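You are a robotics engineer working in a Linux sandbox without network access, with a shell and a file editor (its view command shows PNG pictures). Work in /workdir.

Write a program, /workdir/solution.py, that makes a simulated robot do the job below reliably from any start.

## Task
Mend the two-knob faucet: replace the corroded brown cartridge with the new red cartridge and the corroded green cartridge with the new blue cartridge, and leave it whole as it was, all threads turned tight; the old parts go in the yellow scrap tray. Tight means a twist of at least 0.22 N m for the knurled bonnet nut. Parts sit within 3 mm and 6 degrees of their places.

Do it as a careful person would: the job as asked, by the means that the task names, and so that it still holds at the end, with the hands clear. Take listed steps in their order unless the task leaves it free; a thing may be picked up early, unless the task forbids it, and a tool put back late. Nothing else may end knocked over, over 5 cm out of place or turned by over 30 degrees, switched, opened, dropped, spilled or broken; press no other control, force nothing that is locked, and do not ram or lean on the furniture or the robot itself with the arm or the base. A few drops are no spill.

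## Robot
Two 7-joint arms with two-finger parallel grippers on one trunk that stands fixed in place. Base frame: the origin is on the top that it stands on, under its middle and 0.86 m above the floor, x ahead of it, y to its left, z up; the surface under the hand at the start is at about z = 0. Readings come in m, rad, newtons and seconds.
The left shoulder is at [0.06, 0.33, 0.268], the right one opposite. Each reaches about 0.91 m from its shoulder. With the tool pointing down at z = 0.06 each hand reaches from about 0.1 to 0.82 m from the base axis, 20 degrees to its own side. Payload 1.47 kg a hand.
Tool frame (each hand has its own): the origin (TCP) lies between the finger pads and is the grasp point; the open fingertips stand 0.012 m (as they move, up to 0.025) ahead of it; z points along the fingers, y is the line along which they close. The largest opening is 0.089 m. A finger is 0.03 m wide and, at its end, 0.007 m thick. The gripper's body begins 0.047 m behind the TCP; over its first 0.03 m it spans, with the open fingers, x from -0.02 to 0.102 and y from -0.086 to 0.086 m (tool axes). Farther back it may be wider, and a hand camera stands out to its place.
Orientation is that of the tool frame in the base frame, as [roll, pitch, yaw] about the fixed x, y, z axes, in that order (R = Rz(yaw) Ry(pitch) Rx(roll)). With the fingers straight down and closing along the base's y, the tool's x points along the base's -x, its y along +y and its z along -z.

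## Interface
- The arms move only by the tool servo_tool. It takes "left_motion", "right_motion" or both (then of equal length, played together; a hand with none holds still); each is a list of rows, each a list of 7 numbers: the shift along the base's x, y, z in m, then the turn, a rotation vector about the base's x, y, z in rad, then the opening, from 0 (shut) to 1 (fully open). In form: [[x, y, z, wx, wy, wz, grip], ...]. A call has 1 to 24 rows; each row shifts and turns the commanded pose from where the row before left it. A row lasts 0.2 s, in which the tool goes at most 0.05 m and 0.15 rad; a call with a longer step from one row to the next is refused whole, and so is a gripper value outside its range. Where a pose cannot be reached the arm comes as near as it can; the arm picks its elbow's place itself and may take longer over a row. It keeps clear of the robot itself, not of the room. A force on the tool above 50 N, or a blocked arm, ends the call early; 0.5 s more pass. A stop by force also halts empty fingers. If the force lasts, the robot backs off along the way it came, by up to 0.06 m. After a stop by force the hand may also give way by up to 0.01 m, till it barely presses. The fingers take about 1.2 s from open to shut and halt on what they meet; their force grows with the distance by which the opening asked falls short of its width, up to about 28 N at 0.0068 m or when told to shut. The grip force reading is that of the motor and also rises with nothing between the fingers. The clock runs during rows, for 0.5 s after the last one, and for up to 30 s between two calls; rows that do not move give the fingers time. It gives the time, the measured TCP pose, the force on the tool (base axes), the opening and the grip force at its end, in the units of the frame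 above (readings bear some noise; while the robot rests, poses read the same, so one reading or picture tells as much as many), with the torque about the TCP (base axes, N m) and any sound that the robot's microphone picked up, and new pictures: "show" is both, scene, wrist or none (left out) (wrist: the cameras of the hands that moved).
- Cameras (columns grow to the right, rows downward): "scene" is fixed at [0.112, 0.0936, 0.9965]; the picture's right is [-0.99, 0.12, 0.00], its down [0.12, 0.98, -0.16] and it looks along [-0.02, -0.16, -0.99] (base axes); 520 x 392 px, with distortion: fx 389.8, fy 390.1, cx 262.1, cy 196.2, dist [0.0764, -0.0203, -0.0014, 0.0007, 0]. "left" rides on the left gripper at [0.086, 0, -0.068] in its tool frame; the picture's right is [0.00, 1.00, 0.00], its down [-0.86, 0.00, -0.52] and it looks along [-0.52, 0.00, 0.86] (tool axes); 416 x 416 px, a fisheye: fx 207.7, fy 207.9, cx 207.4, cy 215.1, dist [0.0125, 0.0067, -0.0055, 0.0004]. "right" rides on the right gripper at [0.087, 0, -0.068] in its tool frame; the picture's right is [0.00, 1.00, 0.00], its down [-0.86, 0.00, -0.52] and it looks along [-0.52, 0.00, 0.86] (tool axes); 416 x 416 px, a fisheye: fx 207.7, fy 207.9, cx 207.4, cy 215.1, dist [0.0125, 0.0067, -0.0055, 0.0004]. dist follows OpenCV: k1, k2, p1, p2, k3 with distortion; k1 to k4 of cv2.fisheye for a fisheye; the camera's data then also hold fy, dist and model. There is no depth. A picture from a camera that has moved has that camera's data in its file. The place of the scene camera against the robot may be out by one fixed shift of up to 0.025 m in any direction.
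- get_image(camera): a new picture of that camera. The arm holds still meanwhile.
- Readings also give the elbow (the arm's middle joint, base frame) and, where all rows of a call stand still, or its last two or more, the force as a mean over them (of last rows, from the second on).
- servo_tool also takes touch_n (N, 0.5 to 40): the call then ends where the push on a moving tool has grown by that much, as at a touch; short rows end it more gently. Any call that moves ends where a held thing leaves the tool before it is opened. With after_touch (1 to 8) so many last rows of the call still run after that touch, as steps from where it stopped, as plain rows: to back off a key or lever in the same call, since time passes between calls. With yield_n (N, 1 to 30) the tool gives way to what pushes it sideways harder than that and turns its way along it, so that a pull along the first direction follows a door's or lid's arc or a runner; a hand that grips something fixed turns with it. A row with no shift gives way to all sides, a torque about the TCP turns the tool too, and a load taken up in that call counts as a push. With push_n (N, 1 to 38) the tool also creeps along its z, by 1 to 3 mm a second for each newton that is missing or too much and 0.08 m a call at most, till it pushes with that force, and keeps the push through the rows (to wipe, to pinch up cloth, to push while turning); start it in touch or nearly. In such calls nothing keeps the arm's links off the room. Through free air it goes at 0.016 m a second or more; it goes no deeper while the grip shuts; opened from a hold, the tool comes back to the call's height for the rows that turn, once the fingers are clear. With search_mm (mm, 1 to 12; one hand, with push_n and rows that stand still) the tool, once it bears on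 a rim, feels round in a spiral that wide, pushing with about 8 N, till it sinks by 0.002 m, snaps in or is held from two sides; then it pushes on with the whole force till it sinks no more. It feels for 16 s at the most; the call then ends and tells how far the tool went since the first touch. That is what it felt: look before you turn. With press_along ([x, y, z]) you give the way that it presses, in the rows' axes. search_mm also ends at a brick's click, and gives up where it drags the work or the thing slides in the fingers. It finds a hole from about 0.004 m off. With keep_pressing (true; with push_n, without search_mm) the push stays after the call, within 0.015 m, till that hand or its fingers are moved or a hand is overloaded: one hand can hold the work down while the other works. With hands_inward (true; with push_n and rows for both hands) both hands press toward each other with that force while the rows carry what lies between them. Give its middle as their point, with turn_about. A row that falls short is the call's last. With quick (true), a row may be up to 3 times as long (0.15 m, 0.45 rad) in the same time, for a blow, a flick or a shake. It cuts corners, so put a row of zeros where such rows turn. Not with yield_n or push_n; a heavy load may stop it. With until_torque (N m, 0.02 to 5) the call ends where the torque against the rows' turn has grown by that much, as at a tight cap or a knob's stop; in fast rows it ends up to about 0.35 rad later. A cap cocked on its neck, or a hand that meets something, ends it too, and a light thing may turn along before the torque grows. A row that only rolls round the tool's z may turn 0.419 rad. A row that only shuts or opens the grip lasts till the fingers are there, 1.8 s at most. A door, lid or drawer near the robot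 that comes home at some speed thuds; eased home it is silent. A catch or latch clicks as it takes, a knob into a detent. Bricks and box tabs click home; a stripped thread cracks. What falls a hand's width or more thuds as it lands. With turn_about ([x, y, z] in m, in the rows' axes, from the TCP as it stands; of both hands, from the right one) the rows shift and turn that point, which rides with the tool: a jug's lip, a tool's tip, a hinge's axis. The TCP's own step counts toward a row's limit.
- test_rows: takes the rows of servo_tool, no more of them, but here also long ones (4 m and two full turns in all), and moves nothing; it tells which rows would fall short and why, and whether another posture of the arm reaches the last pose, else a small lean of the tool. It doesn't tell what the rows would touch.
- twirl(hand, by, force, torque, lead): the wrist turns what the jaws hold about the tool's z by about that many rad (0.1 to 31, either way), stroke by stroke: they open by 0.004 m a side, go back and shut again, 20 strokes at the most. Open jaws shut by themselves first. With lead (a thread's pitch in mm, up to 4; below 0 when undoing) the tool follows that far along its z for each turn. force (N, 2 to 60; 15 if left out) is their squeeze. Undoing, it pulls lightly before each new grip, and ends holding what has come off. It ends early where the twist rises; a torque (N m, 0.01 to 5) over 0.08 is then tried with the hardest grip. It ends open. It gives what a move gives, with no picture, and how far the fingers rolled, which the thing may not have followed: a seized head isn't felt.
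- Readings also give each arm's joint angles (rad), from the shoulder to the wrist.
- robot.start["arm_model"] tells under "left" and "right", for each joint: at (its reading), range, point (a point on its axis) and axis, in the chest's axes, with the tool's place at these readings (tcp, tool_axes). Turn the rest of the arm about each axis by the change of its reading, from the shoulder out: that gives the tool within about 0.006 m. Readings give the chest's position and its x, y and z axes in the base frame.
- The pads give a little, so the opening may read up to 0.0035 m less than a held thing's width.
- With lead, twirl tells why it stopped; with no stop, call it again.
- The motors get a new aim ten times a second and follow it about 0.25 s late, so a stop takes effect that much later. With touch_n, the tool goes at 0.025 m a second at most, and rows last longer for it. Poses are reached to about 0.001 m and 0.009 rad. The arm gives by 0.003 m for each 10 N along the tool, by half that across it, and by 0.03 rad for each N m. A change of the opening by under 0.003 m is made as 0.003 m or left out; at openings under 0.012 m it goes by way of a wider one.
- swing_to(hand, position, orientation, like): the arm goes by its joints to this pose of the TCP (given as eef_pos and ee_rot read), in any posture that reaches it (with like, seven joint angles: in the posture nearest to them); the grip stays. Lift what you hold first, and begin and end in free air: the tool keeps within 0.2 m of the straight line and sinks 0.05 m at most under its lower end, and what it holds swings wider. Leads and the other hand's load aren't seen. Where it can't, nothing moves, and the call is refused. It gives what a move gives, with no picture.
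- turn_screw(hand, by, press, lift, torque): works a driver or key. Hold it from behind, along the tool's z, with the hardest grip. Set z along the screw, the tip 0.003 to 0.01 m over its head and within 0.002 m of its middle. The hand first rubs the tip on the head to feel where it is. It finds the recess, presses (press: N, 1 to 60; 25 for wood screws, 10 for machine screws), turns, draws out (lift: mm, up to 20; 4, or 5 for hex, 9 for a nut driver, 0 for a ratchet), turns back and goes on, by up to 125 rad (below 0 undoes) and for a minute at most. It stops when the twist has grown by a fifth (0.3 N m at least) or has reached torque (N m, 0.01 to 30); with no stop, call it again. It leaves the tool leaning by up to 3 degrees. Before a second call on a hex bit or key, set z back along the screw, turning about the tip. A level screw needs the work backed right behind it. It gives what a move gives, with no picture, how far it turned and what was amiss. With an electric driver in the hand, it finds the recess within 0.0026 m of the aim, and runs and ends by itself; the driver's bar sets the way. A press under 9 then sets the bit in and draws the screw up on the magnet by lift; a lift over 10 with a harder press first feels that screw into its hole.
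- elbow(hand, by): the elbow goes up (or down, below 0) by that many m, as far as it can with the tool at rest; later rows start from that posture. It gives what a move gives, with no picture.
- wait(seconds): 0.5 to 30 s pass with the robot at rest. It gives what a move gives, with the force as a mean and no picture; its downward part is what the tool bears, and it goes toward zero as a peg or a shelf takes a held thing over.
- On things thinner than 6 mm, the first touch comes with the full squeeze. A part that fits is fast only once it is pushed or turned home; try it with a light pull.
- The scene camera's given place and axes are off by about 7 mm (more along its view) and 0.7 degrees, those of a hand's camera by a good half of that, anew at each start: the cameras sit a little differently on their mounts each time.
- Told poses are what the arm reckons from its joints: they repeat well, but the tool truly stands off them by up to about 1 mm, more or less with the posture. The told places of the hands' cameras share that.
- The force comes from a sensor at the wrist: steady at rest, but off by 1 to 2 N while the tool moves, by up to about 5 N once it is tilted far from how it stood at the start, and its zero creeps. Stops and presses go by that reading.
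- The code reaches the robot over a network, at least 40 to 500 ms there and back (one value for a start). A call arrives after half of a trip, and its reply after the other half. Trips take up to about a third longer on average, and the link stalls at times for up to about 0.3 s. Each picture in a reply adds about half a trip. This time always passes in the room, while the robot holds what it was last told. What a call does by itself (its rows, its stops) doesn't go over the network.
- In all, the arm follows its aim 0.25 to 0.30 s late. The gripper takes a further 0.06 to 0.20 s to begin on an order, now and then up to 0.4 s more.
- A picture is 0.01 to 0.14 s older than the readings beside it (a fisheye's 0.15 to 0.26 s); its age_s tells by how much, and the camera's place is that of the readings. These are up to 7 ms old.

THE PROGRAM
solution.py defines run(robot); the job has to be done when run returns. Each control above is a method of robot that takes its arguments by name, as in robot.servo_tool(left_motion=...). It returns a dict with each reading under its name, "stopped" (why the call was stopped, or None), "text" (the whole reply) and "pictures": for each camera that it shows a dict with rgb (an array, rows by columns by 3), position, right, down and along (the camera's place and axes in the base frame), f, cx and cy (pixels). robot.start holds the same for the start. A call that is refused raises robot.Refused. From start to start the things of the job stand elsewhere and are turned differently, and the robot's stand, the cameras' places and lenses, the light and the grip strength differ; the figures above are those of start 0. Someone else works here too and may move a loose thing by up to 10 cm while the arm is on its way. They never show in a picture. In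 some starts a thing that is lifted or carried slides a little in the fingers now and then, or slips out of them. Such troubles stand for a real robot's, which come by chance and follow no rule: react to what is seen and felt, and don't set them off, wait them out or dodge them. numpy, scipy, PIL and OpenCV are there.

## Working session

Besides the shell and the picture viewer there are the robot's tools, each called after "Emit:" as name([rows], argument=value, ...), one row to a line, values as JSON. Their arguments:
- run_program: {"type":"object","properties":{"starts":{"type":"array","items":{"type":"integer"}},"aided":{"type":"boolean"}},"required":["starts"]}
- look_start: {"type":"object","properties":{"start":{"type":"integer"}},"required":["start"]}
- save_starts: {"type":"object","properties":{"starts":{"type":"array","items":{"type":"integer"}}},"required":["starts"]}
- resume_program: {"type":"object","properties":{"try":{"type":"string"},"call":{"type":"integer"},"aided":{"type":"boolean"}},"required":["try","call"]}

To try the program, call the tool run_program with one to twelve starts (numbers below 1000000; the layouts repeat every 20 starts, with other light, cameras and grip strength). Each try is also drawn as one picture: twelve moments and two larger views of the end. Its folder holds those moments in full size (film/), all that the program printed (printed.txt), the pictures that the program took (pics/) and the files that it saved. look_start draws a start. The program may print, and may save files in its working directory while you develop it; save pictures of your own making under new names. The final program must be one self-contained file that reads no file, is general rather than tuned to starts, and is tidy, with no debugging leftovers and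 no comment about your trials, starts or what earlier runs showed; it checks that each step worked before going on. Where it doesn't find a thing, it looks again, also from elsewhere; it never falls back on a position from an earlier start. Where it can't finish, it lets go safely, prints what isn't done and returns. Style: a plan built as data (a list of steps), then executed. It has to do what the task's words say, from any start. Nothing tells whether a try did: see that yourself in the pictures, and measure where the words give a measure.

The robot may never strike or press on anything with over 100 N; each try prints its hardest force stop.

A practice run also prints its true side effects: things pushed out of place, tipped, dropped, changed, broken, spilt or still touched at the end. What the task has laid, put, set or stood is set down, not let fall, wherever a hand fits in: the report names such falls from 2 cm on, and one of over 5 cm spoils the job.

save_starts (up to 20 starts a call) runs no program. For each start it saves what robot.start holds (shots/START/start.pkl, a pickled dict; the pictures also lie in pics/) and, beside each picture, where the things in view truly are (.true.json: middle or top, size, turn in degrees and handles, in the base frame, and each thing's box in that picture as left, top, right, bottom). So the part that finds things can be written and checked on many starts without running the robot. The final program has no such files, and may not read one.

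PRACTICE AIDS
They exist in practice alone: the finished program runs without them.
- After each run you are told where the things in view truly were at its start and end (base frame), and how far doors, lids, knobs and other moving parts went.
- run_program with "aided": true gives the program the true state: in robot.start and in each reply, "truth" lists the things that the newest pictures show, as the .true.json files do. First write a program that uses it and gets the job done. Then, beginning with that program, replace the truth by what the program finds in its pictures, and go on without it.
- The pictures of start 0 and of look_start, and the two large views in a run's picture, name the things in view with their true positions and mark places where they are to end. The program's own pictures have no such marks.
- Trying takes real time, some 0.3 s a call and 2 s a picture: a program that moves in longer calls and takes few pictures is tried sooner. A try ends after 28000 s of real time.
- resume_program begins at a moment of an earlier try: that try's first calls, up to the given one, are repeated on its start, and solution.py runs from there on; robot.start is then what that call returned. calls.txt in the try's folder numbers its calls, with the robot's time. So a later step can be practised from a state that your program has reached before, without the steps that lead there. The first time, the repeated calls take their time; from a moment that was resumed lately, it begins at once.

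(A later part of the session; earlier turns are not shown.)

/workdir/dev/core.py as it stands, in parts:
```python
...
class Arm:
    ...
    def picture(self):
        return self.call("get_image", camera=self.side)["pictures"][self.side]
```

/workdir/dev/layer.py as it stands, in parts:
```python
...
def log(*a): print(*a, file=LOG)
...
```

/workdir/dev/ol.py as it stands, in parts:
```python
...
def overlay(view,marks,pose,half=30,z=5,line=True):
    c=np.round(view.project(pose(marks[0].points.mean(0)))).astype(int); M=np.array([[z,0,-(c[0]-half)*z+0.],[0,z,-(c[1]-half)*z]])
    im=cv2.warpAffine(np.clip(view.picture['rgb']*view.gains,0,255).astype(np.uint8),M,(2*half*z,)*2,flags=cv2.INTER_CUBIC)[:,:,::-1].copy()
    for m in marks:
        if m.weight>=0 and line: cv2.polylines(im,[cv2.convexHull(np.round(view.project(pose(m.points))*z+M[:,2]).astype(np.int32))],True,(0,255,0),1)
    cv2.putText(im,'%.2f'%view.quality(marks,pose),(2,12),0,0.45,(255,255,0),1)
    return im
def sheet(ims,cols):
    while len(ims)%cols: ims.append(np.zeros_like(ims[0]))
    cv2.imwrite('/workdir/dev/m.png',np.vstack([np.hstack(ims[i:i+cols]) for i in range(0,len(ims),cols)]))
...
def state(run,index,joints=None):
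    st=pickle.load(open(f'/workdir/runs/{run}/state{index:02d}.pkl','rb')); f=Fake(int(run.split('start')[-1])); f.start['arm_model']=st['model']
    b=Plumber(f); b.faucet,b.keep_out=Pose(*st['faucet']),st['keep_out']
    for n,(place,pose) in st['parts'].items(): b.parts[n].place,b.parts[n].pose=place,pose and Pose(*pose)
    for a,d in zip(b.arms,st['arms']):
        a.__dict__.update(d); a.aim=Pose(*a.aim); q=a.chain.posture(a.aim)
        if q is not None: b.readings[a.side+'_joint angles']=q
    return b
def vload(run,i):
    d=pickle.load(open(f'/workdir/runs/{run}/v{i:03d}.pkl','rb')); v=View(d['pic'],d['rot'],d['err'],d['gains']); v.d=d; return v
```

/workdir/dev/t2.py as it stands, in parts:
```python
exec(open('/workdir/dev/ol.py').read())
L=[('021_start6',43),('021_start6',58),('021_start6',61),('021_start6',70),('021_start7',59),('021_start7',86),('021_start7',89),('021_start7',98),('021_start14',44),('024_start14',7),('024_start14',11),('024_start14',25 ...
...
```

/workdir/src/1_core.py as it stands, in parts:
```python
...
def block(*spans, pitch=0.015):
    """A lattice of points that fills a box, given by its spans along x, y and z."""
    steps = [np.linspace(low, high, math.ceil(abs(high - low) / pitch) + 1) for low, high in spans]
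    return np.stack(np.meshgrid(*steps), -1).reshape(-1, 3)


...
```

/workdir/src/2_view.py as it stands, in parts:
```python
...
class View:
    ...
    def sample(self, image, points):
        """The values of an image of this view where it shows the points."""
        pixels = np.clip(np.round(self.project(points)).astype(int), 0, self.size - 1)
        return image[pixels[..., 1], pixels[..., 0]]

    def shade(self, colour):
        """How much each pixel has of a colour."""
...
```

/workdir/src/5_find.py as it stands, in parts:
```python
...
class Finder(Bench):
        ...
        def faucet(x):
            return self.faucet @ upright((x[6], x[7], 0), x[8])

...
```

```bash
cd /workdir && cat src/7_job.py; cat dev/build.sh dev/L dev/layer.py dev/ol.py
```

```text
# ---------------------------------------------------------------- the work on the faucet

STROKE = 5.2            # rad that the wrist turns a nut with one grip
LEAD = 0.00024          # m that a nut moves for each rad
TIGHT = 0.42            # N m at the wrist, well over the 0.22 that are asked


class Plumber(Handler):
    """The steps of the job; each can be begun again from whatever state a failed attempt has left."""

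    def take_hold(self, part, hover=HOVER, arms=None):
        """Grip a part on its seat; give the hand."""
        arm, pose, _ = self.reach(self.grips(part, arms or self.arms), hover, part.kind.opening, but=self.fitted(part))
        self.lower_around(arm, part, pose)
        self.shut_on(arm, part)
        return arm

    def fitted(self, part):
        """A part, with those on its valve that lie between the fingers when it is gripped."""
        return [part] + [other for other in self.parts.values()
                         if other.side == part.side and other.place == "seat" and other.kind.name == "cartridge"]

    def hold_board(self, arm):
        """Poise a hand over its own side of the faucet: over the knob, or else astride the bare stem."""
        on_knob = self.parts["red knob" if arm.sign > 0 else "blue knob"].place == "seat"
        rot = self.faucet.rot @ turn(AHEAD, -arm.sign * 0.45) @ down(-arm.sign * math.pi / 2)
        spot = self.faucet((0, arm.sign * VALVE, 0.122) if on_knob else (0, arm.sign * (VALVE + 0.004), 0.089))
        pose = Pose(spot - rot @ (0.015, 0, 0.025), rot)
        self.rest(self.other(arm))
        arm.prepare_jaws(0.0 if on_knob else 0.022)
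        if not self.travel(arm, pose.raised(0.035), [pose]):
            raise Trouble("no hand finds a way to hold the faucet down")
        arm.move(pose.raised(0.006))

    def pull_knob(self, knob):
        """Pull a knob off while the other hand holds the faucet down."""
        self.sight_faucet()
        arm = self.arms[knob.side > 0]
        helper, grip = self.other(arm), top_grip(knob, -arm.sign * math.pi / 2)
        self.hold_board(helper)
        arm.prepare_jaws(knob.kind.opening)
        if not self.travel(arm, (knob.pose @ grip).raised(HOVER), [knob.pose @ grip]):
            raise Trouble(f"no hand finds a way to the {knob.name}")
        self.confirm(arm, knob)
        self.lower_around(arm, knob, knob.pose @ grip)
        if not helper.rise(-0.02, touch_n=3)["stopped"]:
            raise Trouble("the helping hand did not find the faucet")
        helper.stay(6, push_n=25, keep_pressing=True, press_along=[0, 0, -1])
        self.shut_on(arm, knob)
        self.hold(arm, knob)
        try:
            self.lift(arm, 0.034, step=0.0025)
        finally:
            helper.path([helper.pose.raised(0.04), Pose(helper.pos + (0, helper.sign * 0.15, 0.1), helper.aim.rot)])
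        if arm.force[2] < -6:
            arm.load, knob.place = None, "seat"
            raise Trouble(f"the {knob.name} did not come off")

    def lift_cover(self, cover):
        arm = self.take_hold(cover)
        self.hold(arm, cover)
        self.lift(arm, 0.08, step=0.012)

    def unscrew(self, nut):
        """Undo a nut stroke by stroke, till a light tug shows that it is free, and lift it over the stem."""
        self.sight_faucet()
        arm = self.take_hold(nut)
        for stroke in range(8):
            self.regrip(arm, nut, 1, min(stroke * STROKE * LEAD, 0.005))
            arm.roll(STROKE, 1.4 * STROKE * LEAD)
            arm.rise(0.003)
            if arm.force[2] > -2.5:
                nut.pose = upright(at_height(arm.pos, arm.pos[2] - nut.kind.grip[2]))
                self.hold(arm, nut)
                return self.lift(arm, 0.05, step=0.012)
        raise Trouble(f"the {nut.name} does not come off")

    def regrip(self, arm, nut, way, height):
        """Open, wind the wrist back for a stroke in this direction, and grip the nut at a height above its seat."""
        pos = self.seat(nut)(nut.kind.grip) + (height - 0.0015) * UP
        arm.jaws(nut.kind.opening)
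        arm.move(Pose(pos, levelled(arm.aim.rot)))
        arm.wind_back(way)
        arm.trim()
        self.shut_on(arm, nut)

    def pull_cartridge(self, cartridge):
        self.sight_faucet()
        arm = self.take_hold(cartridge)
        self.hold(arm, cartridge)
        self.lift(arm, 0.036, step=0.004, yield_n=1.5)

    def take_off(self, part):
        """Take a part off the faucet and stand it aside."""
        if part.place == "seat":
            {"knob": self.pull_knob, "cover": self.lift_cover, "nut": self.unscrew,
             "cartridge": self.pull_cartridge}[part.kind.name](part)
        self.park(part)

    def scrap(self, old):
        """Draw an old cartridge out and stand it in the tray."""
        tray = self.parts["tray"]
        if old.place == "seat":
            self.pull_cartridge(old)
        elif old.place != "hand":
            self.stand_up(old)
        arm = self.pick(old)
        for _ in range(3):
            if tray.place is None:
                self.locate(tray)
            others = [part.pose.pos for part in self.parts.values() if part.place == "tray"]
            spots = [tray.pose((x, y, TRAY_FLOOR)) for x in (-0.012, 0.012) for y in (-0.027, 0.027)]
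            places = [(upright(spot, yaw), 0) for spot in spots for yaw in around(12)
                      if all(apart(spot, other) > 0.035 for other in others)]
            pose = self.carry(arm, places, 0.08, but=[tray])
            within = tray.pose.inverse() @ pose
            if self.confirm(arm, tray):
                return self.set_down(arm, tray.pose @ within, "tray")
            tray.place = None
        raise Trouble("the tray is not where it was seen")

    def check_scrap(self, old):
        """See that an old cartridge is in the tray, and put it there if it is not."""
        if old.place != "hand":
            self.locate(self.parts["tray"])
            self.locate(old)
            if self.in_tray(old.pose(old.points.mean(0))):
                old.place = "tray"
                return
        self.scrap(old)

    def bring(self, part, yaws, hover):
        """Fetch a loose part and hold it over its seat; give the hand and its pose once the part is down."""
        self.park(part)
        self.sight_faucet()
        arm = self.pick(part)
        places = [(self.seat(part) @ upright((0, 0, 0), yaw), cost) for yaw, cost in yaws]
        return arm, self.carry(arm, places, hover, but=self.fitted(part))

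    def feel_in(self, arm, pose, within):
        """Lower the held part, feeling for the way in, till it is within this much of its seat."""
        arm.trim()
        arm.move(pose.raised(-0.004), touch_n=2.5)
        for searches in range(4):
            self.check_load(arm)
            if arm.pos[2] < pose.pos[2] + within:
                return
            if searches < 3:
                arm.stay(3, push_n=8, search_mm=3)
        raise Trouble(f"the {arm.load.name} does not go onto its seat")

    def leave_seated(self, arm):
        arm.load.pose = self.seat(arm.load)
        self.let_go(arm, "seat")

    def press(self, part, force):
        """Press on a seated part's top with shut fingers; give how far it then stands proud, and what was heard."""
        top = self.seat(part)((0, 0, part.points[:, 2].max() + tip_reach(0)))
        options = [Option(arm, Pose(top, down(yaw))) for arm in self.arms for yaw in around(12)]
        arm, pose, _ = self.reach(options, 0.03, 0.0, but=[part])
        arm.trim()
        arm.move(pose.raised(-0.006), touch_n=3)
        heard = arm.push(force)
        proud = arm.pos[2] - pose.pos[2]
        arm.move(pose.raised(0.04))
        return proud, heard

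    def insert(self, new):
        """Put a new cartridge into its valve and press it home."""
        if new.place != "seat":
            self.stand_up(new)
            arm, pose = self.bring(new, [(yaw, 0) for yaw in around(12)], 0.04)
            self.feel_in(arm, pose, 0.023)
            arm.push(28)
            self.leave_seated(arm)
        if abs(self.press(new, 28)[0]) > 0.0025:
            self.take_off(new)
            raise Trouble(f"the {new.name} does not sit home")

    def screw_on(self, nut):
        """Set a nut on its thread, run it down and turn it tight."""
        if nut.place == "seat":
            self.sight_faucet()
            arm = self.take_hold(nut)
        else:
            arm, pose = self.bring(nut, [(yaw, 0) for yaw in around(12)], 0.062)
            arm.wind_back(-1)
            pose = Pose(self.seat(nut).pos - arm.aim.rot @ arm.load_pose.pos, arm.aim.rot)
            arm.move(Pose(at_height(pose.pos, arm.aim.pos[2]), pose.rot))
            self.feel_in(arm, pose, 0.006)
            arm.load, nut.place, nut.pose = None, "seat", self.seat(nut)
        for stroke in range(7):
            if stroke or arm.sign * arm.joints[6] < 2.5:
                self.regrip(arm, nut, -1, max(0.004 - stroke * STROKE * LEAD, 0))
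            if "torque" in (arm.roll(-STROKE, until_torque=0.15, push_n=3)["stopped"] or ""):
                break
        twist = self.tighten(arm, nut)
        arm.jaws(nut.kind.opening)
        arm.rise(0.06, step=0.02)
        if twist < 0.3:
            self.take_off(nut)
            raise Trouble(f"the {nut.name} does not get tight")

    def tighten(self, arm, nut):
        """Turn a run-down nut in small steps; give the greatest twist that it took."""
        self.regrip(arm, nut, -1, -0.001)
        twist = 0.0
        for _ in range(25):
            arm.roll(-0.05)
            twist = max(twist, arm.torque[2])
            if twist >= TIGHT:
                break
        return twist

    def fit_cover(self, cover):
        """Lower the cover over the stems, and centre it in its play."""
        if cover.place == "seat":
            self.take_off(cover)
        arm, pose = self.bring(cover, [(0, 0)], 0.082)
        self.feel_in(arm, pose, 0.003)
        arm.move(Pose(at_height(pose.pos, arm.pos[2] + 0.0005), pose.rot), touch_n=4)
        self.leave_seated(arm)

    def fit_knob(self, knob):
        """Set a knob on its stem and press it till it snaps on."""
        if knob.place != "seat":
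            arm, pose = self.bring(knob, [(yaw, abs(yaw)) for yaw in around(24)], 0.036)
            self.feel_in(arm, pose, 0.012)
            self.leave_seated(arm)
        proud, heard = self.press(knob, 38)
        if abs(proud) > 0.002 or not ("snap" in heard or self.is_fast(knob)):
            self.take_off(knob)
            raise Trouble(f"the {knob.name} does not snap on")

    def is_fast(self, knob):
        """Try a seated knob with a light pull."""
        arm = self.take_hold(knob)
        before = arm.force[2]
        arm.rise(0.002)
        pull = before - arm.force[2]
        arm.rise(-0.002)
        arm.jaws(knob.kind.opening)
        arm.rise(HOVER, step=0.02)
        return pull > 2

    def inspect(self):
        """Look at the finished faucet, and take the hands away."""
        self.sight_faucet()
        for arm in self.arms:
            self.rest(arm)


PLAN = [
    ("survey",),
    ("stand_up", "red cartridge"), ("stand_up", "blue cartridge"),
    ("take_off", "blue knob"), ("take_off", "red knob"), ("take_off", "cover"),
    ("take_off", "red nut"), ("scrap", "brown cartridge"), ("insert", "red cartridge"), ("screw_on", "red nut"),
    ("take_off", "blue nut"), ("scrap", "green cartridge"), ("insert", "blue cartridge"), ("screw_on", "blue nut"),
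    ("fit_cover", "cover"), ("fit_knob", "red knob"), ("fit_knob", "blue knob"),
    ("check_scrap", "brown cartridge"), ("check_scrap", "green cartridge"), ("inspect",),
]
ATTEMPTS = 5


def attempt(plumber, action, *names):
    """Do one step, backing off and beginning it again after trouble; tell whether it got done."""
    for _ in range(ATTEMPTS):
        try:
            getattr(plumber, action)(*(plumber.parts[name] for name in names))
            return True
        except (Trouble, plumber.robot.Refused) as trouble:
            print(f"{action} {' '.join(names)}: {trouble}")
            with suppress(Trouble, plumber.robot.Refused):
                plumber.back_off()
    return False


def run(robot):
    plumber = Plumber(robot)
    for done, step in enumerate(PLAN):
        if not attempt(plumber, *step):
            for arm in plumber.arms:
                if arm.load:
                    attempt(plumber, "park", arm.load.name)
            print("Not done:", "; ".join(" ".join(step) for step in PLAN[done:]))
            return
    print("The faucet is mended.")
#!/bin/bash
# build.sh final | build.sh [python assignments...]
cd /workdir
if [ "$1" = final ]; then cat src/[1-7]_*.py > solution.py; else (cat src/[1-7]_*.py dev/layer.py; for a in "$@"; do echo "$a"; done) > solution.py; fi
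python3 -m py_compile solution.py && python3 -m pyflakes solution.py 2>/dev/null; wc -l solution.py
#!/bin/bash
# L run [from-pattern]: compact log
sed -n "/${2:-.}/,\$p" /workdir/runs/$1/log.txt | sed -e 's/ cpu[0-9]*$//; s/\[ /[/g; s/ \]/]/g; s/\([^ ]\)  */\1 /g; s/stopped in row [0-9]* ([a-z]* hand): //; s/ttilt/tt/; s/tyaw/ty/; s/would fall short/FS/; s/the arm would meet the robot.s body/BODY/; s/no clear posture reaches the last pose from here/noposture/' | cut -c1-${W:-200}


# ================================================================ practice layer
import pickle, time, traceback, functools, os, sys
np.set_printoptions(precision=4, suppress=True, linewidth=250, legacy='1.25')
LOG = open('log.txt', 'a', buffering=1)
def log(*a): print(*a, file=LOG)
DEPTH = [0]; NCALL = [0]; NVIEW = [0]; TRUTH = {}; B = [None]
TN = {'cover': 'chrome spout cover', 'tray': 'yellow scrap tray', 'red knob': 'red faucet knob', 'blue knob': 'blue faucet knob',
      'red nut': 'knurled bonnet nut', 'blue nut': 'knurled bonnet nut', 'red cartridge': 'new red cartridge', 'blue cartridge': 'new blue cartridge',
      'brown cartridge': 'corroded brown cartridge', 'green cartridge': 'corroded green cartridge'}
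MID = {'cover': (-0.034, 0, 0.052), 'tray': (0, 0, 0.011), 'knob': (0, 0, 0.016), 'nut': (0, 0, 0.0085), 'cartridge': (0, 0, 0.03)}
def ind(): return '  ' * DEPTH[0]
def true_of(part, near):
    c = [t for t in B[0].readings.get('truth') or [] if t['name'] == TN[part.name]]
    return min(c, key=lambda t: np.linalg.norm(vec(*t['centre']) - near)) if c else None
def err(part, pose):
    if pose is None: return 'no pose'
    m = pose(MID[part.kind.name]); t = true_of(part, m)
    s = '%s tilt %.0f' % (np.round(m, 3), math.degrees(pose.tilt))
    return s + (' ERR %s ttilt %s tyaw %s' % (np.round((m - t['centre']) * 1000, 1), t.get('tilt'), t.get('yaw')) if t else '')
class Spy:
    def __init__(self, robot): self.r = robot; self.start = robot.start; self.Refused = robot.Refused
    def __getattr__(self, name):
        def f(**k):
            try: reply = getattr(self.r, name)(**k)
            except self.r.Refused as e:
                log(ind(), 'REFUSED', name, e); raise
            NCALL[0] += 1
            if name == 'test_rows':
                if 'fall short' in reply['text']: log(ind(), '  test:', reply['text'][:200].replace('\n', ' '))
            elif name not in ('wait', 'get_image'):
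                h = 'left' if 'left_motion' in k or k.get('hand') == 'left' else 'right'
                rows = np.array(k.get(h + '_motion', [[0] * 7]))
                extra = [x for x in reply['text'].split('\n') if not x.startswith(('left_', 'right_', 'chest', 'time', 'stopped', 'taken', 'stops so', 'left joints', 'right joints'))]
                st = (reply['stopped'] or '').replace('the force on the tool changed by as much as was asked', 'TOUCH').split('; the commanded')[0]
                log(ind(), '#%d' % NCALL[0], h[0], 't%.0f' % reply['time'], name if name != 'servo_tool' else '', len(rows), {a: b for a, b in k.items() if 'motion' not in a} or '',
                    np.array(reply[h + '_eef_pos']), 'j7 %.2f' % reply[h + '_joint angles'][6], 'F', reply[h + '_wrist_force'], 'Tz', reply[h + '_ft_torque'][2], 'g', reply[h + '_finger_gap'], st[:150], str(extra)[:200] if extra else '')
            return reply
        return f
def trace(cls, name, after=None):
    inner = getattr(cls, name)
    @functools.wraps(inner)
    def outer(self, *a, **k):
        desc = ' '.join(x.name if isinstance(x, Part) else x.side if isinstance(x, Arm) else x if isinstance(x, str) else '' for x in a)
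        log(ind() + '>', name, desc, 'cpu%.0f' % time.process_time()); DEPTH[0] += 1
        try: out = inner(self, *a, **k)
        except Trouble as e:
            log(ind(), 'TROUBLE', e); raise
        finally: DEPTH[0] -= 1
        if after: log(ind() + '<', name, after(self, out, *a))
        return out
    setattr(cls, name, outer)
def ferr(b, *_):
    t = [t for t in b.readings.get('truth') or [] if t['name'] == 'faucet body']
    return '%s yaw %.3f' % (b.faucet.pos, rotvec(b.faucet.rot)[2]) + (' ERR %s tyaw %s' % (np.round((b.faucet.pos - t[0]['centre'])[:2] * 1000, 1), t[0]['yaw']) if t else '')
LAST = [None]
_view = Arm.view
def view(self):
    v = _view(self); NVIEW[0] += 1; LAST[0] = v
    pickle.dump({'pic': v.picture, 'rot': v.tool, 'pos': self.pos, 'side': self.side, 'err': self.camera_error, 'gains': self.camera_gains, 'gap': self.gap,
                 'truth': self.readings.get('truth'), 'faucet': B[0].faucet and tuple(B[0].faucet),
                 'parts': {n: (p.place, p.pose and tuple(p.pose)) for n, p in B[0].parts.items()}}, open('v%03d.pkl' % NVIEW[0], 'wb'))
    log(ind(), 'view', NVIEW[0], ('HELD ' + self.load.name + ' ' + err(self.load, self.pose @ self.load_pose)) if self.load else '')
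    return v
Arm.view = view
for n in ('survey', 'stand_up', 'take_off', 'scrap', 'insert', 'screw_on', 'fit_cover', 'fit_knob', 'inspect', 'check_scrap', 'pick', 'park', 'set_down', 'take_hold', 'hold_board',
          'lower_around', 'bring', 'feel_in', 'regrip', 'back_off', 'rest'):
    if n != 'rest': trace(Plumber, n)
for n in ('tighten', 'is_fast'): trace(Plumber, n, lambda b, out, *a: out)
trace(Plumber, 'press', lambda b, out, *a: (round(out[0], 4), 'snap' in out[1]))
trace(Plumber, 'sight_faucet', ferr)
trace(Plumber, 'calibrate', lambda b, out, arm, views: '%s cam %s gains %s' % (ferr(b), np.round(arm.camera_error * 1000, 1), np.round(arm.camera_gains, 2)))
trace(Plumber, 'locate', lambda b, out, part: err(part, part.pose))
trace(Plumber, 'ranked', lambda b, out, part, views: [('%.2f' % support(views, part.kind.marks, p), err(part, p)) for p in out])
trace(Plumber, 'confirm', lambda b, out, arm, part: (out, 'q %.2f' % LAST[0].quality(part.kind.marks, part.pose), err(part, part.pose)))
_travel = Bench.travel
def travel(self, arm, goal, then=()):
    n = NCALL[0]; ok = _travel(self, arm, goal, then)
    if not ok and NCALL[0] > n: log(ind(), 'noway', arm.side, goal.pos, 'wrist', goal((0, 0, -0.25)), 'x', np.round(goal.rot[:, 0], 1))
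    return ok
Bench.travel = travel
_feel = Plumber.feel_in
def feel_in(self, arm, pose, within):
    arm.view(); t = [t for t in self.readings.get('truth') or [] if t['name'] == 'faucet body']
    log(ind(), 'FAUCET', ferr(self)); return _feel(self, arm, pose, within)
Plumber.feel_in = feel_in
def save_state(b, index):
    pickle.dump({'index': index, 'calls': NCALL[0], 'faucet': b.faucet and tuple(b.faucet), 'keep_out': b.keep_out, 'model': b.readings['arm_model'],
                 'parts': {n: (p.place, p.pose and tuple(p.pose)) for n, p in b.parts.items()},
                 'arms': [dict(aim=tuple(a.aim), asked_gap=a.asked_gap, camera_error=a.camera_error, camera_gains=a.camera_gains, resting=a.resting) for a in b.arms]},
                open('state%02d.pkl' % index, 'wb'))
_attempt = attempt
def attempt(plumber, *step):
    B[0] = plumber
    if step in FULL_PLAN: save_state(plumber, FULL_PLAN.index(step))
    log('=====', step, 'calls', NCALL[0], 't', plumber.readings['time'], 'real', time.strftime('%H:%M:%S'))
    return _attempt(plumber, *step)
FULL_PLAN = list(PLAN)
_run = run
def run(robot):
    global PLAN
    spy = Spy(robot)
    if globals().get('RESUME'):
        st = pickle.load(open(RESUME, 'rb')); spy.start = dict(robot.start, arm_model=st['model']); NCALL[0] = st['calls']
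        PLAN = PLAN[st['index']:]; init = Plumber.__init__
        def again(b, r):
            init(b, r); b.faucet, b.keep_out = Pose(*st['faucet']), st['keep_out']
            for n, (place, pose) in st['parts'].items(): b.parts[n].place, b.parts[n].pose = place, pose and Pose(*pose)
            for a, d in zip(b.arms, st['arms']): a.__dict__.update(d); a.aim = Pose(*a.aim)
        Plumber.__init__ = again
    if globals().get('UNTIL'): PLAN = [s for s in PLAN if FULL_PLAN.index(s) < UNTIL]
    try: _run(spy)
    except Exception:
        traceback.print_exc(); traceback.print_exc(file=LOG)
    log('END', time.strftime('%H:%M:%S'))
import pickle,time,json,glob,os,sys
for f in sorted(glob.glob('/workdir/src/[1-7]_*.py')): exec(compile(open(f).read(),f,'exec'))
np.set_printoptions(precision=4,suppress=True,linewidth=200,legacy='1.25')
class Fake:
    Refused=RuntimeError
    def __init__(s,n): s.start=pickle.load(open(f'/workdir/shots/{n%20}/start.pkl','rb'))
def load(run,cls=None):
    n=int(run.split('start')[-1]); D=pickle.load(open(f'/workdir/runs/{run}/views.pkl','rb')); T=D['truth']
    b=(cls or Finder)(Fake(n)); V=D['views']
    vs=[View(d['pic'],d['rot']) for d in V]
    p=b.faucet_in(vs[:2]) or b.faucet_in(vs[:2]+vs[-4:]); b.set_faucet(p); out=[]; b.est=[]
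    for arm in b.arms[::-1]:
        out+=b.calibrate(arm,[v for v,d in zip(vs,V) if d['tag'] in ('cal','sweep','start') and d['side']==arm.side]); b.est.append(b.faucet)
    return b,out,T
RUNS=['015_start0','015_start4']+[os.path.basename(r) for r in sorted(glob.glob('/workdir/runs/016_*'))]

def overlay(view,marks,pose,half=30,z=5,line=True):
    c=np.round(view.project(pose(marks[0].points.mean(0)))).astype(int); M=np.array([[z,0,-(c[0]-half)*z+0.],[0,z,-(c[1]-half)*z]])
    im=cv2.warpAffine(np.clip(view.picture['rgb']*view.gains,0,255).astype(np.uint8),M,(2*half*z,)*2,flags=cv2.INTER_CUBIC)[:,:,::-1].copy()
    for m in marks:
        if m.weight>=0 and line: cv2.polylines(im,[cv2.convexHull(np.round(view.project(pose(m.points))*z+M[:,2]).astype(np.int32))],True,(0,255,0),1)
    cv2.putText(im,'%.2f'%view.quality(marks,pose),(2,12),0,0.45,(255,255,0),1)
    return im
def sheet(ims,cols):
    while len(ims)%cols: ims.append(np.zeros_like(ims[0]))
    cv2.imwrite('/workdir/dev/m.png',np.vstack([np.hstack(ims[i:i+cols]) for i in range(0,len(ims),cols)]))
_ALL=None
def quick(run,cls=None):
    global _ALL
    if _ALL is None: _ALL=pickle.load(open('/workdir/dev/all.pkl','rb'))
    D=_ALL[run]; b=(cls or Finder)(Fake(int(run.split('start')[-1]))); b.set_faucet(Pose(*D['faucet']))
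    for a,(e,g) in zip(b.arms,D['err']): a.camera_error,a.camera_gains=e,g
    return b,[View(p,t,*D['err'][s]) for (p,t),s in zip(D['views'],D['sides'])],D['T']
def state(run,index,joints=None):
    st=pickle.load(open(f'/workdir/runs/{run}/state{index:02d}.pkl','rb')); f=Fake(int(run.split('start')[-1])); f.start['arm_model']=st['model']
    b=Plumber(f); b.faucet,b.keep_out=Pose(*st['faucet']),st['keep_out']
    for n,(place,pose) in st['parts'].items(): b.parts[n].place,b.parts[n].pose=place,pose and Pose(*pose)
    for a,d in zip(b.arms,st['arms']):
        a.__dict__.update(d); a.aim=Pose(*a.aim); q=a.chain.posture(a.aim)
        if q is not None: b.readings[a.side+'_joint angles']=q
    return b
def vload(run,i):
    d=pickle.load(open(f'/workdir/runs/{run}/v{i:03d}.pkl','rb')); v=View(d['pic'],d['rot'],d['err'],d['gains']); v.d=d; return v
```

```bash
cd /workdir && ls runs | tail -30; ls runs/025_start40; W=220 dev/L 025_start49 check_scrap | head -70
```

```text
016_start39
017_start25
018_start0
018_start14
018_start4
018_start7
019_start0
019_start14
019_start6
019_start7
020_start0
021_start0
021_start14
021_start6
021_start7
022_start0
023_start0
024_start14
025_start40
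025_start41
025_start42
025_start43
025_start44
025_start45
025_start49
025_start52
025_start56
025_start57
025_start58
025_start59
calls.txt
film
film.png
log.txt
pics
printed.txt
solution.py
state00.pkl
state01.pkl
state02.pkl
state03.pkl
state04.pkl
state05.pkl
state06.pkl
state07.pkl
state08.pkl
state09.pkl
state10.pkl
state11.pkl
state12.pkl
state13.pkl
state14.pkl
state15.pkl
state16.pkl
state17.pkl
v001.pkl
v002.pkl
v003.pkl
v004.pkl
v005.pkl
v006.pkl
v007.pkl
v008.pkl
v009.pkl
v010.pkl
v011.pkl
v012.pkl
v013.pkl
v014.pkl
v015.pkl
v016.pkl
v017.pkl
v018.pkl
v019.pkl
v020.pkl
v021.pkl
v022.pkl
v023.pkl
v024.pkl
v025.pkl
v026.pkl
v027.pkl
v028.pkl
v029.pkl
v030.pkl
v031.pkl
v032.pkl
v033.pkl
v034.pkl
v035.pkl
v036.pkl
v037.pkl
v038.pkl
v039.pkl
v040.pkl
v041.pkl
v042.pkl
v043.pkl
v044.pkl
v045.pkl
v046.pkl
v047.pkl
v048.pkl
v049.pkl
v050.pkl
v051.pkl
v052.pkl
v053.pkl
v054.pkl
v055.pkl
v056.pkl
v057.pkl
v058.pkl
v059.pkl
v060.pkl
v061.pkl
v062.pkl
v063.pkl
v064.pkl
v065.pkl
v066.pkl
v067.pkl
v068.pkl
v069.pkl
v070.pkl
v071.pkl
v072.pkl
v073.pkl
v074.pkl
v075.pkl
v076.pkl
v077.pkl
v078.pkl
v079.pkl
v080.pkl
v081.pkl
v082.pkl
v083.pkl
v084.pkl
v085.pkl
v086.pkl
v087.pkl
v088.pkl
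v089.pkl
v090.pkl
v091.pkl
v092.pkl
v093.pkl
v094.pkl
v095.pkl
v096.pkl
v097.pkl
v098.pkl
v099.pkl
v100.pkl
v101.pkl
v102.pkl
v103.pkl
v104.pkl
v105.pkl
v106.pkl
v107.pkl
v108.pkl
v109.pkl
v110.pkl
v111.pkl
v112.pkl
v113.pkl
v114.pkl
v115.pkl
v116.pkl
v117.pkl
v118.pkl
v119.pkl
v120.pkl
v121.pkl
v122.pkl
v123.pkl
v124.pkl
v125.pkl
v126.pkl
v127.pkl
v128.pkl
v129.pkl
v130.pkl
v131.pkl
v132.pkl
v133.pkl
v134.pkl
v135.pkl
v136.pkl
v137.pkl
v138.pkl
v139.pkl
v140.pkl
v141.pkl
v142.pkl
v143.pkl
v144.pkl
v145.pkl
v146.pkl
v147.pkl
v148.pkl
v149.pkl
v150.pkl
v151.pkl
v152.pkl
v153.pkl
v154.pkl
v155.pkl
v156.pkl
v157.pkl
v158.pkl
v159.pkl
v160.pkl
v161.pkl
v162.pkl
v163.pkl
v164.pkl
v165.pkl
v166.pkl
v167.pkl
v168.pkl
v169.pkl
v170.pkl
v171.pkl
v172.pkl
v173.pkl
v174.pkl
v175.pkl
v176.pkl
v177.pkl
v178.pkl
v179.pkl
v180.pkl
v181.pkl
v182.pkl
v183.pkl
v184.pkl
v185.pkl
v186.pkl
v187.pkl
===== ('check_scrap', 'brown cartridge') calls 763 t 1048.8 real 20:51:40
> check_scrap brown cartridge
  > locate tray
     #765 l t1054 24 [0.3456 0.2192 0.2395] j7 1.67 F [0.4, -0.2, -0.2] Tz -0.01 g 0.0 
     #766 l t1055 2 [0.3462 0.2294 0.2408] j7 1.75 F [0.5, -0.2, 0.0] Tz 0.01 g 0.0 
     view 88 
     #770 l t1062 24 [0.347 0.23 0.2409] j7 -1.00 F [0.4, -0.4, 0.3] Tz 0.0 g 0.0 
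     #771 l t1065 7 [0.3466 0.2296 0.2408] j7 -1.71 F [0.7, -0.2, 0.0] Tz 0.0 g 0.0 
     view 89 
     #775 l t1069 9 [0.3468 0.2298 0.2406] j7 -1.00 F [0.3, -0.2, 0.2] Tz 0.0 g 0.0 
     view 90 
    > ranked tray 
    < ranked [('0.28', '[0.346 0.229 0.023] tilt 0 ERR [1.3 -0.7 0.] tt 0 ty -90.0')]
  < locate [0.346 0.229 0.023] tilt 0 ERR [1.3 -0.7 0.] tt 0 ty -90.0
  > locate brown cartridge
     #779 l t1076 24 [0.356 0.2047 0.1736] j7 1.84 F [0.2, 0.1, -0.4] Tz 0.01 g 0.0 
     #780 l t1077 1 [0.356 0.2047 0.1716] j7 1.84 F [0.5, 0.2, -0.2] Tz 0.0 g 0.0 
     view 91 
     #784 l t1084 24 [0.3559 0.2047 0.1713] j7 -1.00 F [0.4, -0.1, -0.2] Tz 0.0 g 0.0 
     #785 l t1087 13 [0.356 0.2045 0.1716] j7 -2.46 F [0.7, 0.0, -0.5] Tz 0.01 g 0.0 
     view 92 
     #789 l t1092 14 [0.3559 0.2038 0.1719] j7 -1.01 F [0.3, -0.3, -0.5] Tz 0.0 g 0.0 
     view 93 
    > ranked brown cartridge 
    < ranked []
     #793 l t1097 9 [0.4324 0.3397 0.2719] j7 -2.11 F [0.2, 0.1, -0.3] Tz -0.01 g 0.0 
     view 94 
     #797 l t1101 6 [0.2825 0.3429 0.272] j7 -1.97 F [0.4, -0.1, 0.1] Tz -0.01 g 0.0 
     view 95 
     #801 l t1104 8 [0.2772 0.1324 0.2716] j7 -2.23 F [0.3, -0.5, -0.2] Tz 0.0 g 0.0 
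     view 96 
     #805 l t1108 6 [0.4276 0.1299 0.2715] j7 -2.54 F [0.6, -0.1, -0.2] Tz 0.01 g 0.0 
     view 97 
     #809 l t1112 8 [0.4227 -0.091 0.2714] j7 -2.36 F [0.1, 0.1, -0.1] Tz 0.0 g 0.0 
     view 98 
     #813 l t1115 6 [0.2722 -0.0873 0.2722] j7 -2.04 F [0.4, 0.1, -0.5] Tz 0.0 g 0.0 
     view 99 
     #817 l t1119 8 [0.2683 -0.2977 0.2719] j7 -1.95 F [0.3, -0.4, -0.1] Tz 0.0 g 0.0 
     view 100 
     #821 l t1125 21 [0.3279 0.4404 0.302] j7 -1.49 F [0.1, -0.1, 0.0] Tz 0.01 g 0.0 
     #823 r t1128 7 [0.4193 -0.2995 0.2701] j7 -2.30 F [-0.1, -0.2, 0.3] Tz -0.01 g 0.0516 
     view 101 
    > ranked brown cartridge 
    < ranked [('0.26', '[0.307 0.48 0.01] tilt 90 ERR [-47.7 276.4 -35.7] tt 0 ty -61.0')]
     #827 r t1135 7 [0.3292 -0.4405 0.2995] j7 -2.08 F [0.1, -0.1, 0.6] Tz -0.01 g 0.0516 
     #828 l t1137 elbow 1 {'hand': 'left', 'by': 0.06913466772645993} [0.3287 0.4393 0.3022] j7 -1.96 F [0.3, -0.2, 0.3] Tz 0.01 g 0.0 
     #830 l t1142 24 [0.3057 0.4744 0.1862] j7 0.60 F [0.3, 0.1, -0.3] Tz 0.0 g 0.0 
     #831 l t1144 3 [0.3036 0.477 0.172] j7 0.83 F [0.3, -0.2, -0.2] Tz -0.01 g 0.0 
     view 102 
     #835 l t1149 14 [0.3033 0.477 0.1724] j7 2.22 F [0.5, -0.1, -0.3] Tz 0.0 g 0.0 
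     view 103 
     #839 l t1156 24 [0.3039 0.4771 0.1716] j7 -0.48 F [0.5, -0.1, -0.3] Tz 0.0 g 0.0 
     #840 l t1159 13 [0.3036 0.4774 0.1722] j7 -1.90 F [0.5, -0.1, 0.0] Tz 0.0 g 0.0 
     view 104 
    > ranked brown cartridge 
    < ranked [('0.21', '[0.309 0.479 0.01] tilt 90')]
  < locate [0.309 0.479 0.01] tilt 90
  > scrap brown cartridge
    > stand_up brown cartridge
      > park brown cartridge
      > pick brown cartridge
         TROUBLE no hand finds a way there
       TROUBLE no hand finds a way there
     TROUBLE no hand finds a way there
   TROUBLE no hand finds a way there
> back_off 
   #843 r t1162 1 [0.3296 -0.4401 0.2995] j7 -2.07 F [0.0, -0.1, 0.4] Tz 0.0 g 0.0636 
   #844 l t1163 1 [0.303 0.4765 0.1824] j7 -1.90 F [0.4, -0.1, -0.2] Tz 0.0 g 0.0 
> check_scrap brown cartridge
  > locate tray
```

```bash
cd /workdir && cat > /tmp/a.py <<'E'
exec(open('/workdir/dev/ol.py').read())
import re
ims=[]
for run in ['025_start40','025_start49','025_start52','025_start57','025_start58','025_start59']:
    L=open(f'runs/{run}/log.txt').read(); L=L[L.index("check_scrap"):]
    i=L.index('> locate brown'); vs=[int(x) for x in re.findall(r'view (\d+)',L[i:])[:3]]
    b=state(run,17)
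    for k,n in enumerate(vs):
        v=vload(run,n); p=b.parts['brown cartridge']
        ims.append(overlay(v,p.kind.marks,p.pose,half=55,z=2,line=(k==0)))
sheet(ims,6)
E
python3 /tmp/a.py
```

```text
(no output)
```

View /workdir/dev/m.png

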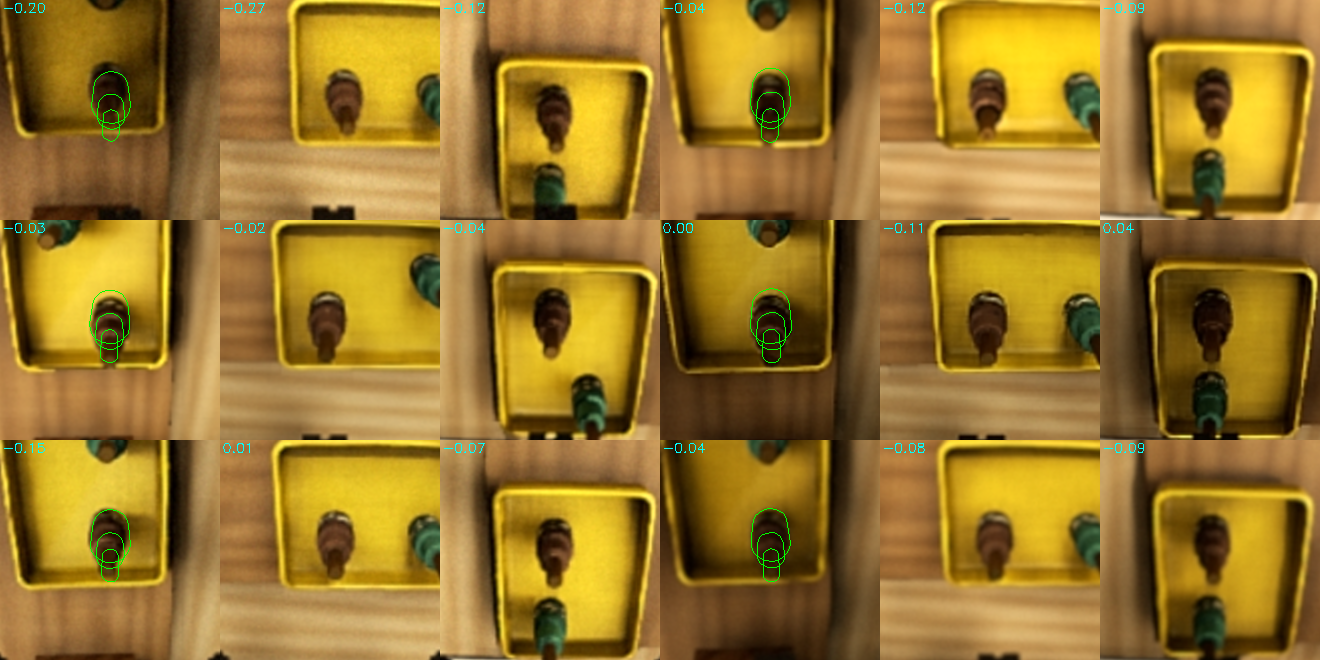

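```bash
cd /workdir && cat > /tmp/a.py <<'E'
exec(open('/workdir/dev/ol.py').read())
import re
ims=[]
for run in ['025_start40','025_start49','025_start52','025_start57','025_start58','025_start59']:
    L=open(f'runs/{run}/log.txt').read(); L=L[L.index("check_scrap"):]
    i=L.index('> locate brown'); vs=[int(x) for x in re.findall(r'view (\d+)',L[i:])[:3]]
    b=state(run,17)
    for k,n in enumerate(vs):
        v=vload(run,n); out=[]
        rgb=v.picture['rgb']*v.gains
        for nm,tn in (('brown cartridge','corroded brown cartridge'),('green cartridge','corroded green cartridge')):
            t=[t for t in v.d['truth'] if t['name']==tn][0]; c=np.array(t['centre'])
            pts=c+block((-0.003,0.003),(-0.003,0.003),(-0.008,0.008),pitch=0.002)
            s=np.median(v.sample(rgb,pts),0); out.append((round(s.max()),np.round(s/(s.max()+10),2)))
        wood=b.faucet(block((-0.07,-0.045),(0.1,0.24),(0.012,0.012)))
        s=np.median(v.sample(rgb,wood),0); out.append((round(s.max()),np.round(s/(s.max()+10),2)))
        print(run,n,out)
        if k==1:
            im=np.clip(rgb,0,255).astype(np.uint8)[:,:,::-1]
            ims.append(im.copy()); 
            ims.append(cv2.cvtColor(((v.shade('brown')+1)*127).astype(np.uint8),cv2.COLOR_GRAY2BGR))
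sheet(ims,4)
E
python3 /tmp/a.py
```

```text
025_start40 104 [(41, array([0.8 , 0.35, 0.09])), (63, array([0.86, 0.55, 0.15])), (100, array([0.91, 0.59, 0.29]))]
025_start40 105 [(96, array([0.91, 0.54, 0.29])), (80, array([0.57, 0.89, 0.56])), (180, array([0.95, 0.65, 0.36]))]
025_start40 106 [(68, array([0.87, 0.49, 0.2 ])), (44, array([0.54, 0.82, 0.35])), (187, array([0.95, 0.67, 0.39]))]
025_start49 91 [(31, array([0.76, 0.27, 0.04])), (44, array([0.82, 0.72, 0.28])), (168, array([0.94, 0.69, 0.38]))]
025_start49 92 [(89, array([0.9 , 0.54, 0.28])), (102, array([0.61, 0.91, 0.59])), (183, array([0.95, 0.65, 0.36]))]
025_start49 93 [(67, array([0.87, 0.51, 0.26])), (63, array([0.61, 0.86, 0.49])), (192, array([0.95, 0.7 , 0.41]))]
025_start52 88 [(80, array([0.89, 0.53, 0.26])), (65, array([0.72, 0.87, 0.48])), (186, array([0.95, 0.68, 0.39]))]
025_start52 89 [(85, array([0.89, 0.52, 0.26])), (83, array([0.56, 0.89, 0.58])), (162, array([0.94, 0.66, 0.37]))]
025_start52 90 [(46, array([0.82, 0.39, 0.12])), (41, array([0.51, 0.8 , 0.32])), (184, array([0.95, 0.69, 0.4 ]))]
025_start57 95 [(44, array([0.82, 0.39, 0.12])), (78, array([0.66, 0.89, 0.56])), (73, array([0.88, 0.56, 0.26]))]
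025_start57 96 [(67, array([0.87, 0.49, 0.22])), (70, array([0.54, 0.88, 0.54])), (125, array([0.93, 0.64, 0.35]))]
025_start57 97 [(36, array([0.78, 0.32, 0.08])), (38, array([0.41, 0.79, 0.39])), (98, array([0.91, 0.63, 0.36]))]
025_start58 91 [(66, array([0.87, 0.5 , 0.2 ])), (65, array([0.87, 0.73, 0.28])), (181, array([0.95, 0.7 , 0.4 ]))]
025_start58 92 [(96, array([0.91, 0.56, 0.3 ])), (92, array([0.6 , 0.9 , 0.58])), (177, array([0.95, 0.68, 0.37]))]
025_start58 93 [(62, array([0.86, 0.51, 0.21])), (65, array([0.56, 0.87, 0.43])), (194, array([0.95, 0.71, 0.43]))]
025_start59 95 [(46, array([0.82, 0.4 , 0.14])), (58, array([0.85, 0.79, 0.4 ])), (82, array([0.89, 0.55, 0.25]))]
025_start59 96 [(89, array([0.9 , 0.52, 0.26])), (78, array([0.53, 0.89, 0.53])), (176, array([0.95, 0.65, 0.34]))]
025_start59 97 [(48, array([0.83, 0.42, 0.15])), (40, array([0.43, 0.8 , 0.36])), (161, array([0.94, 0.67, 0.37]))]
```

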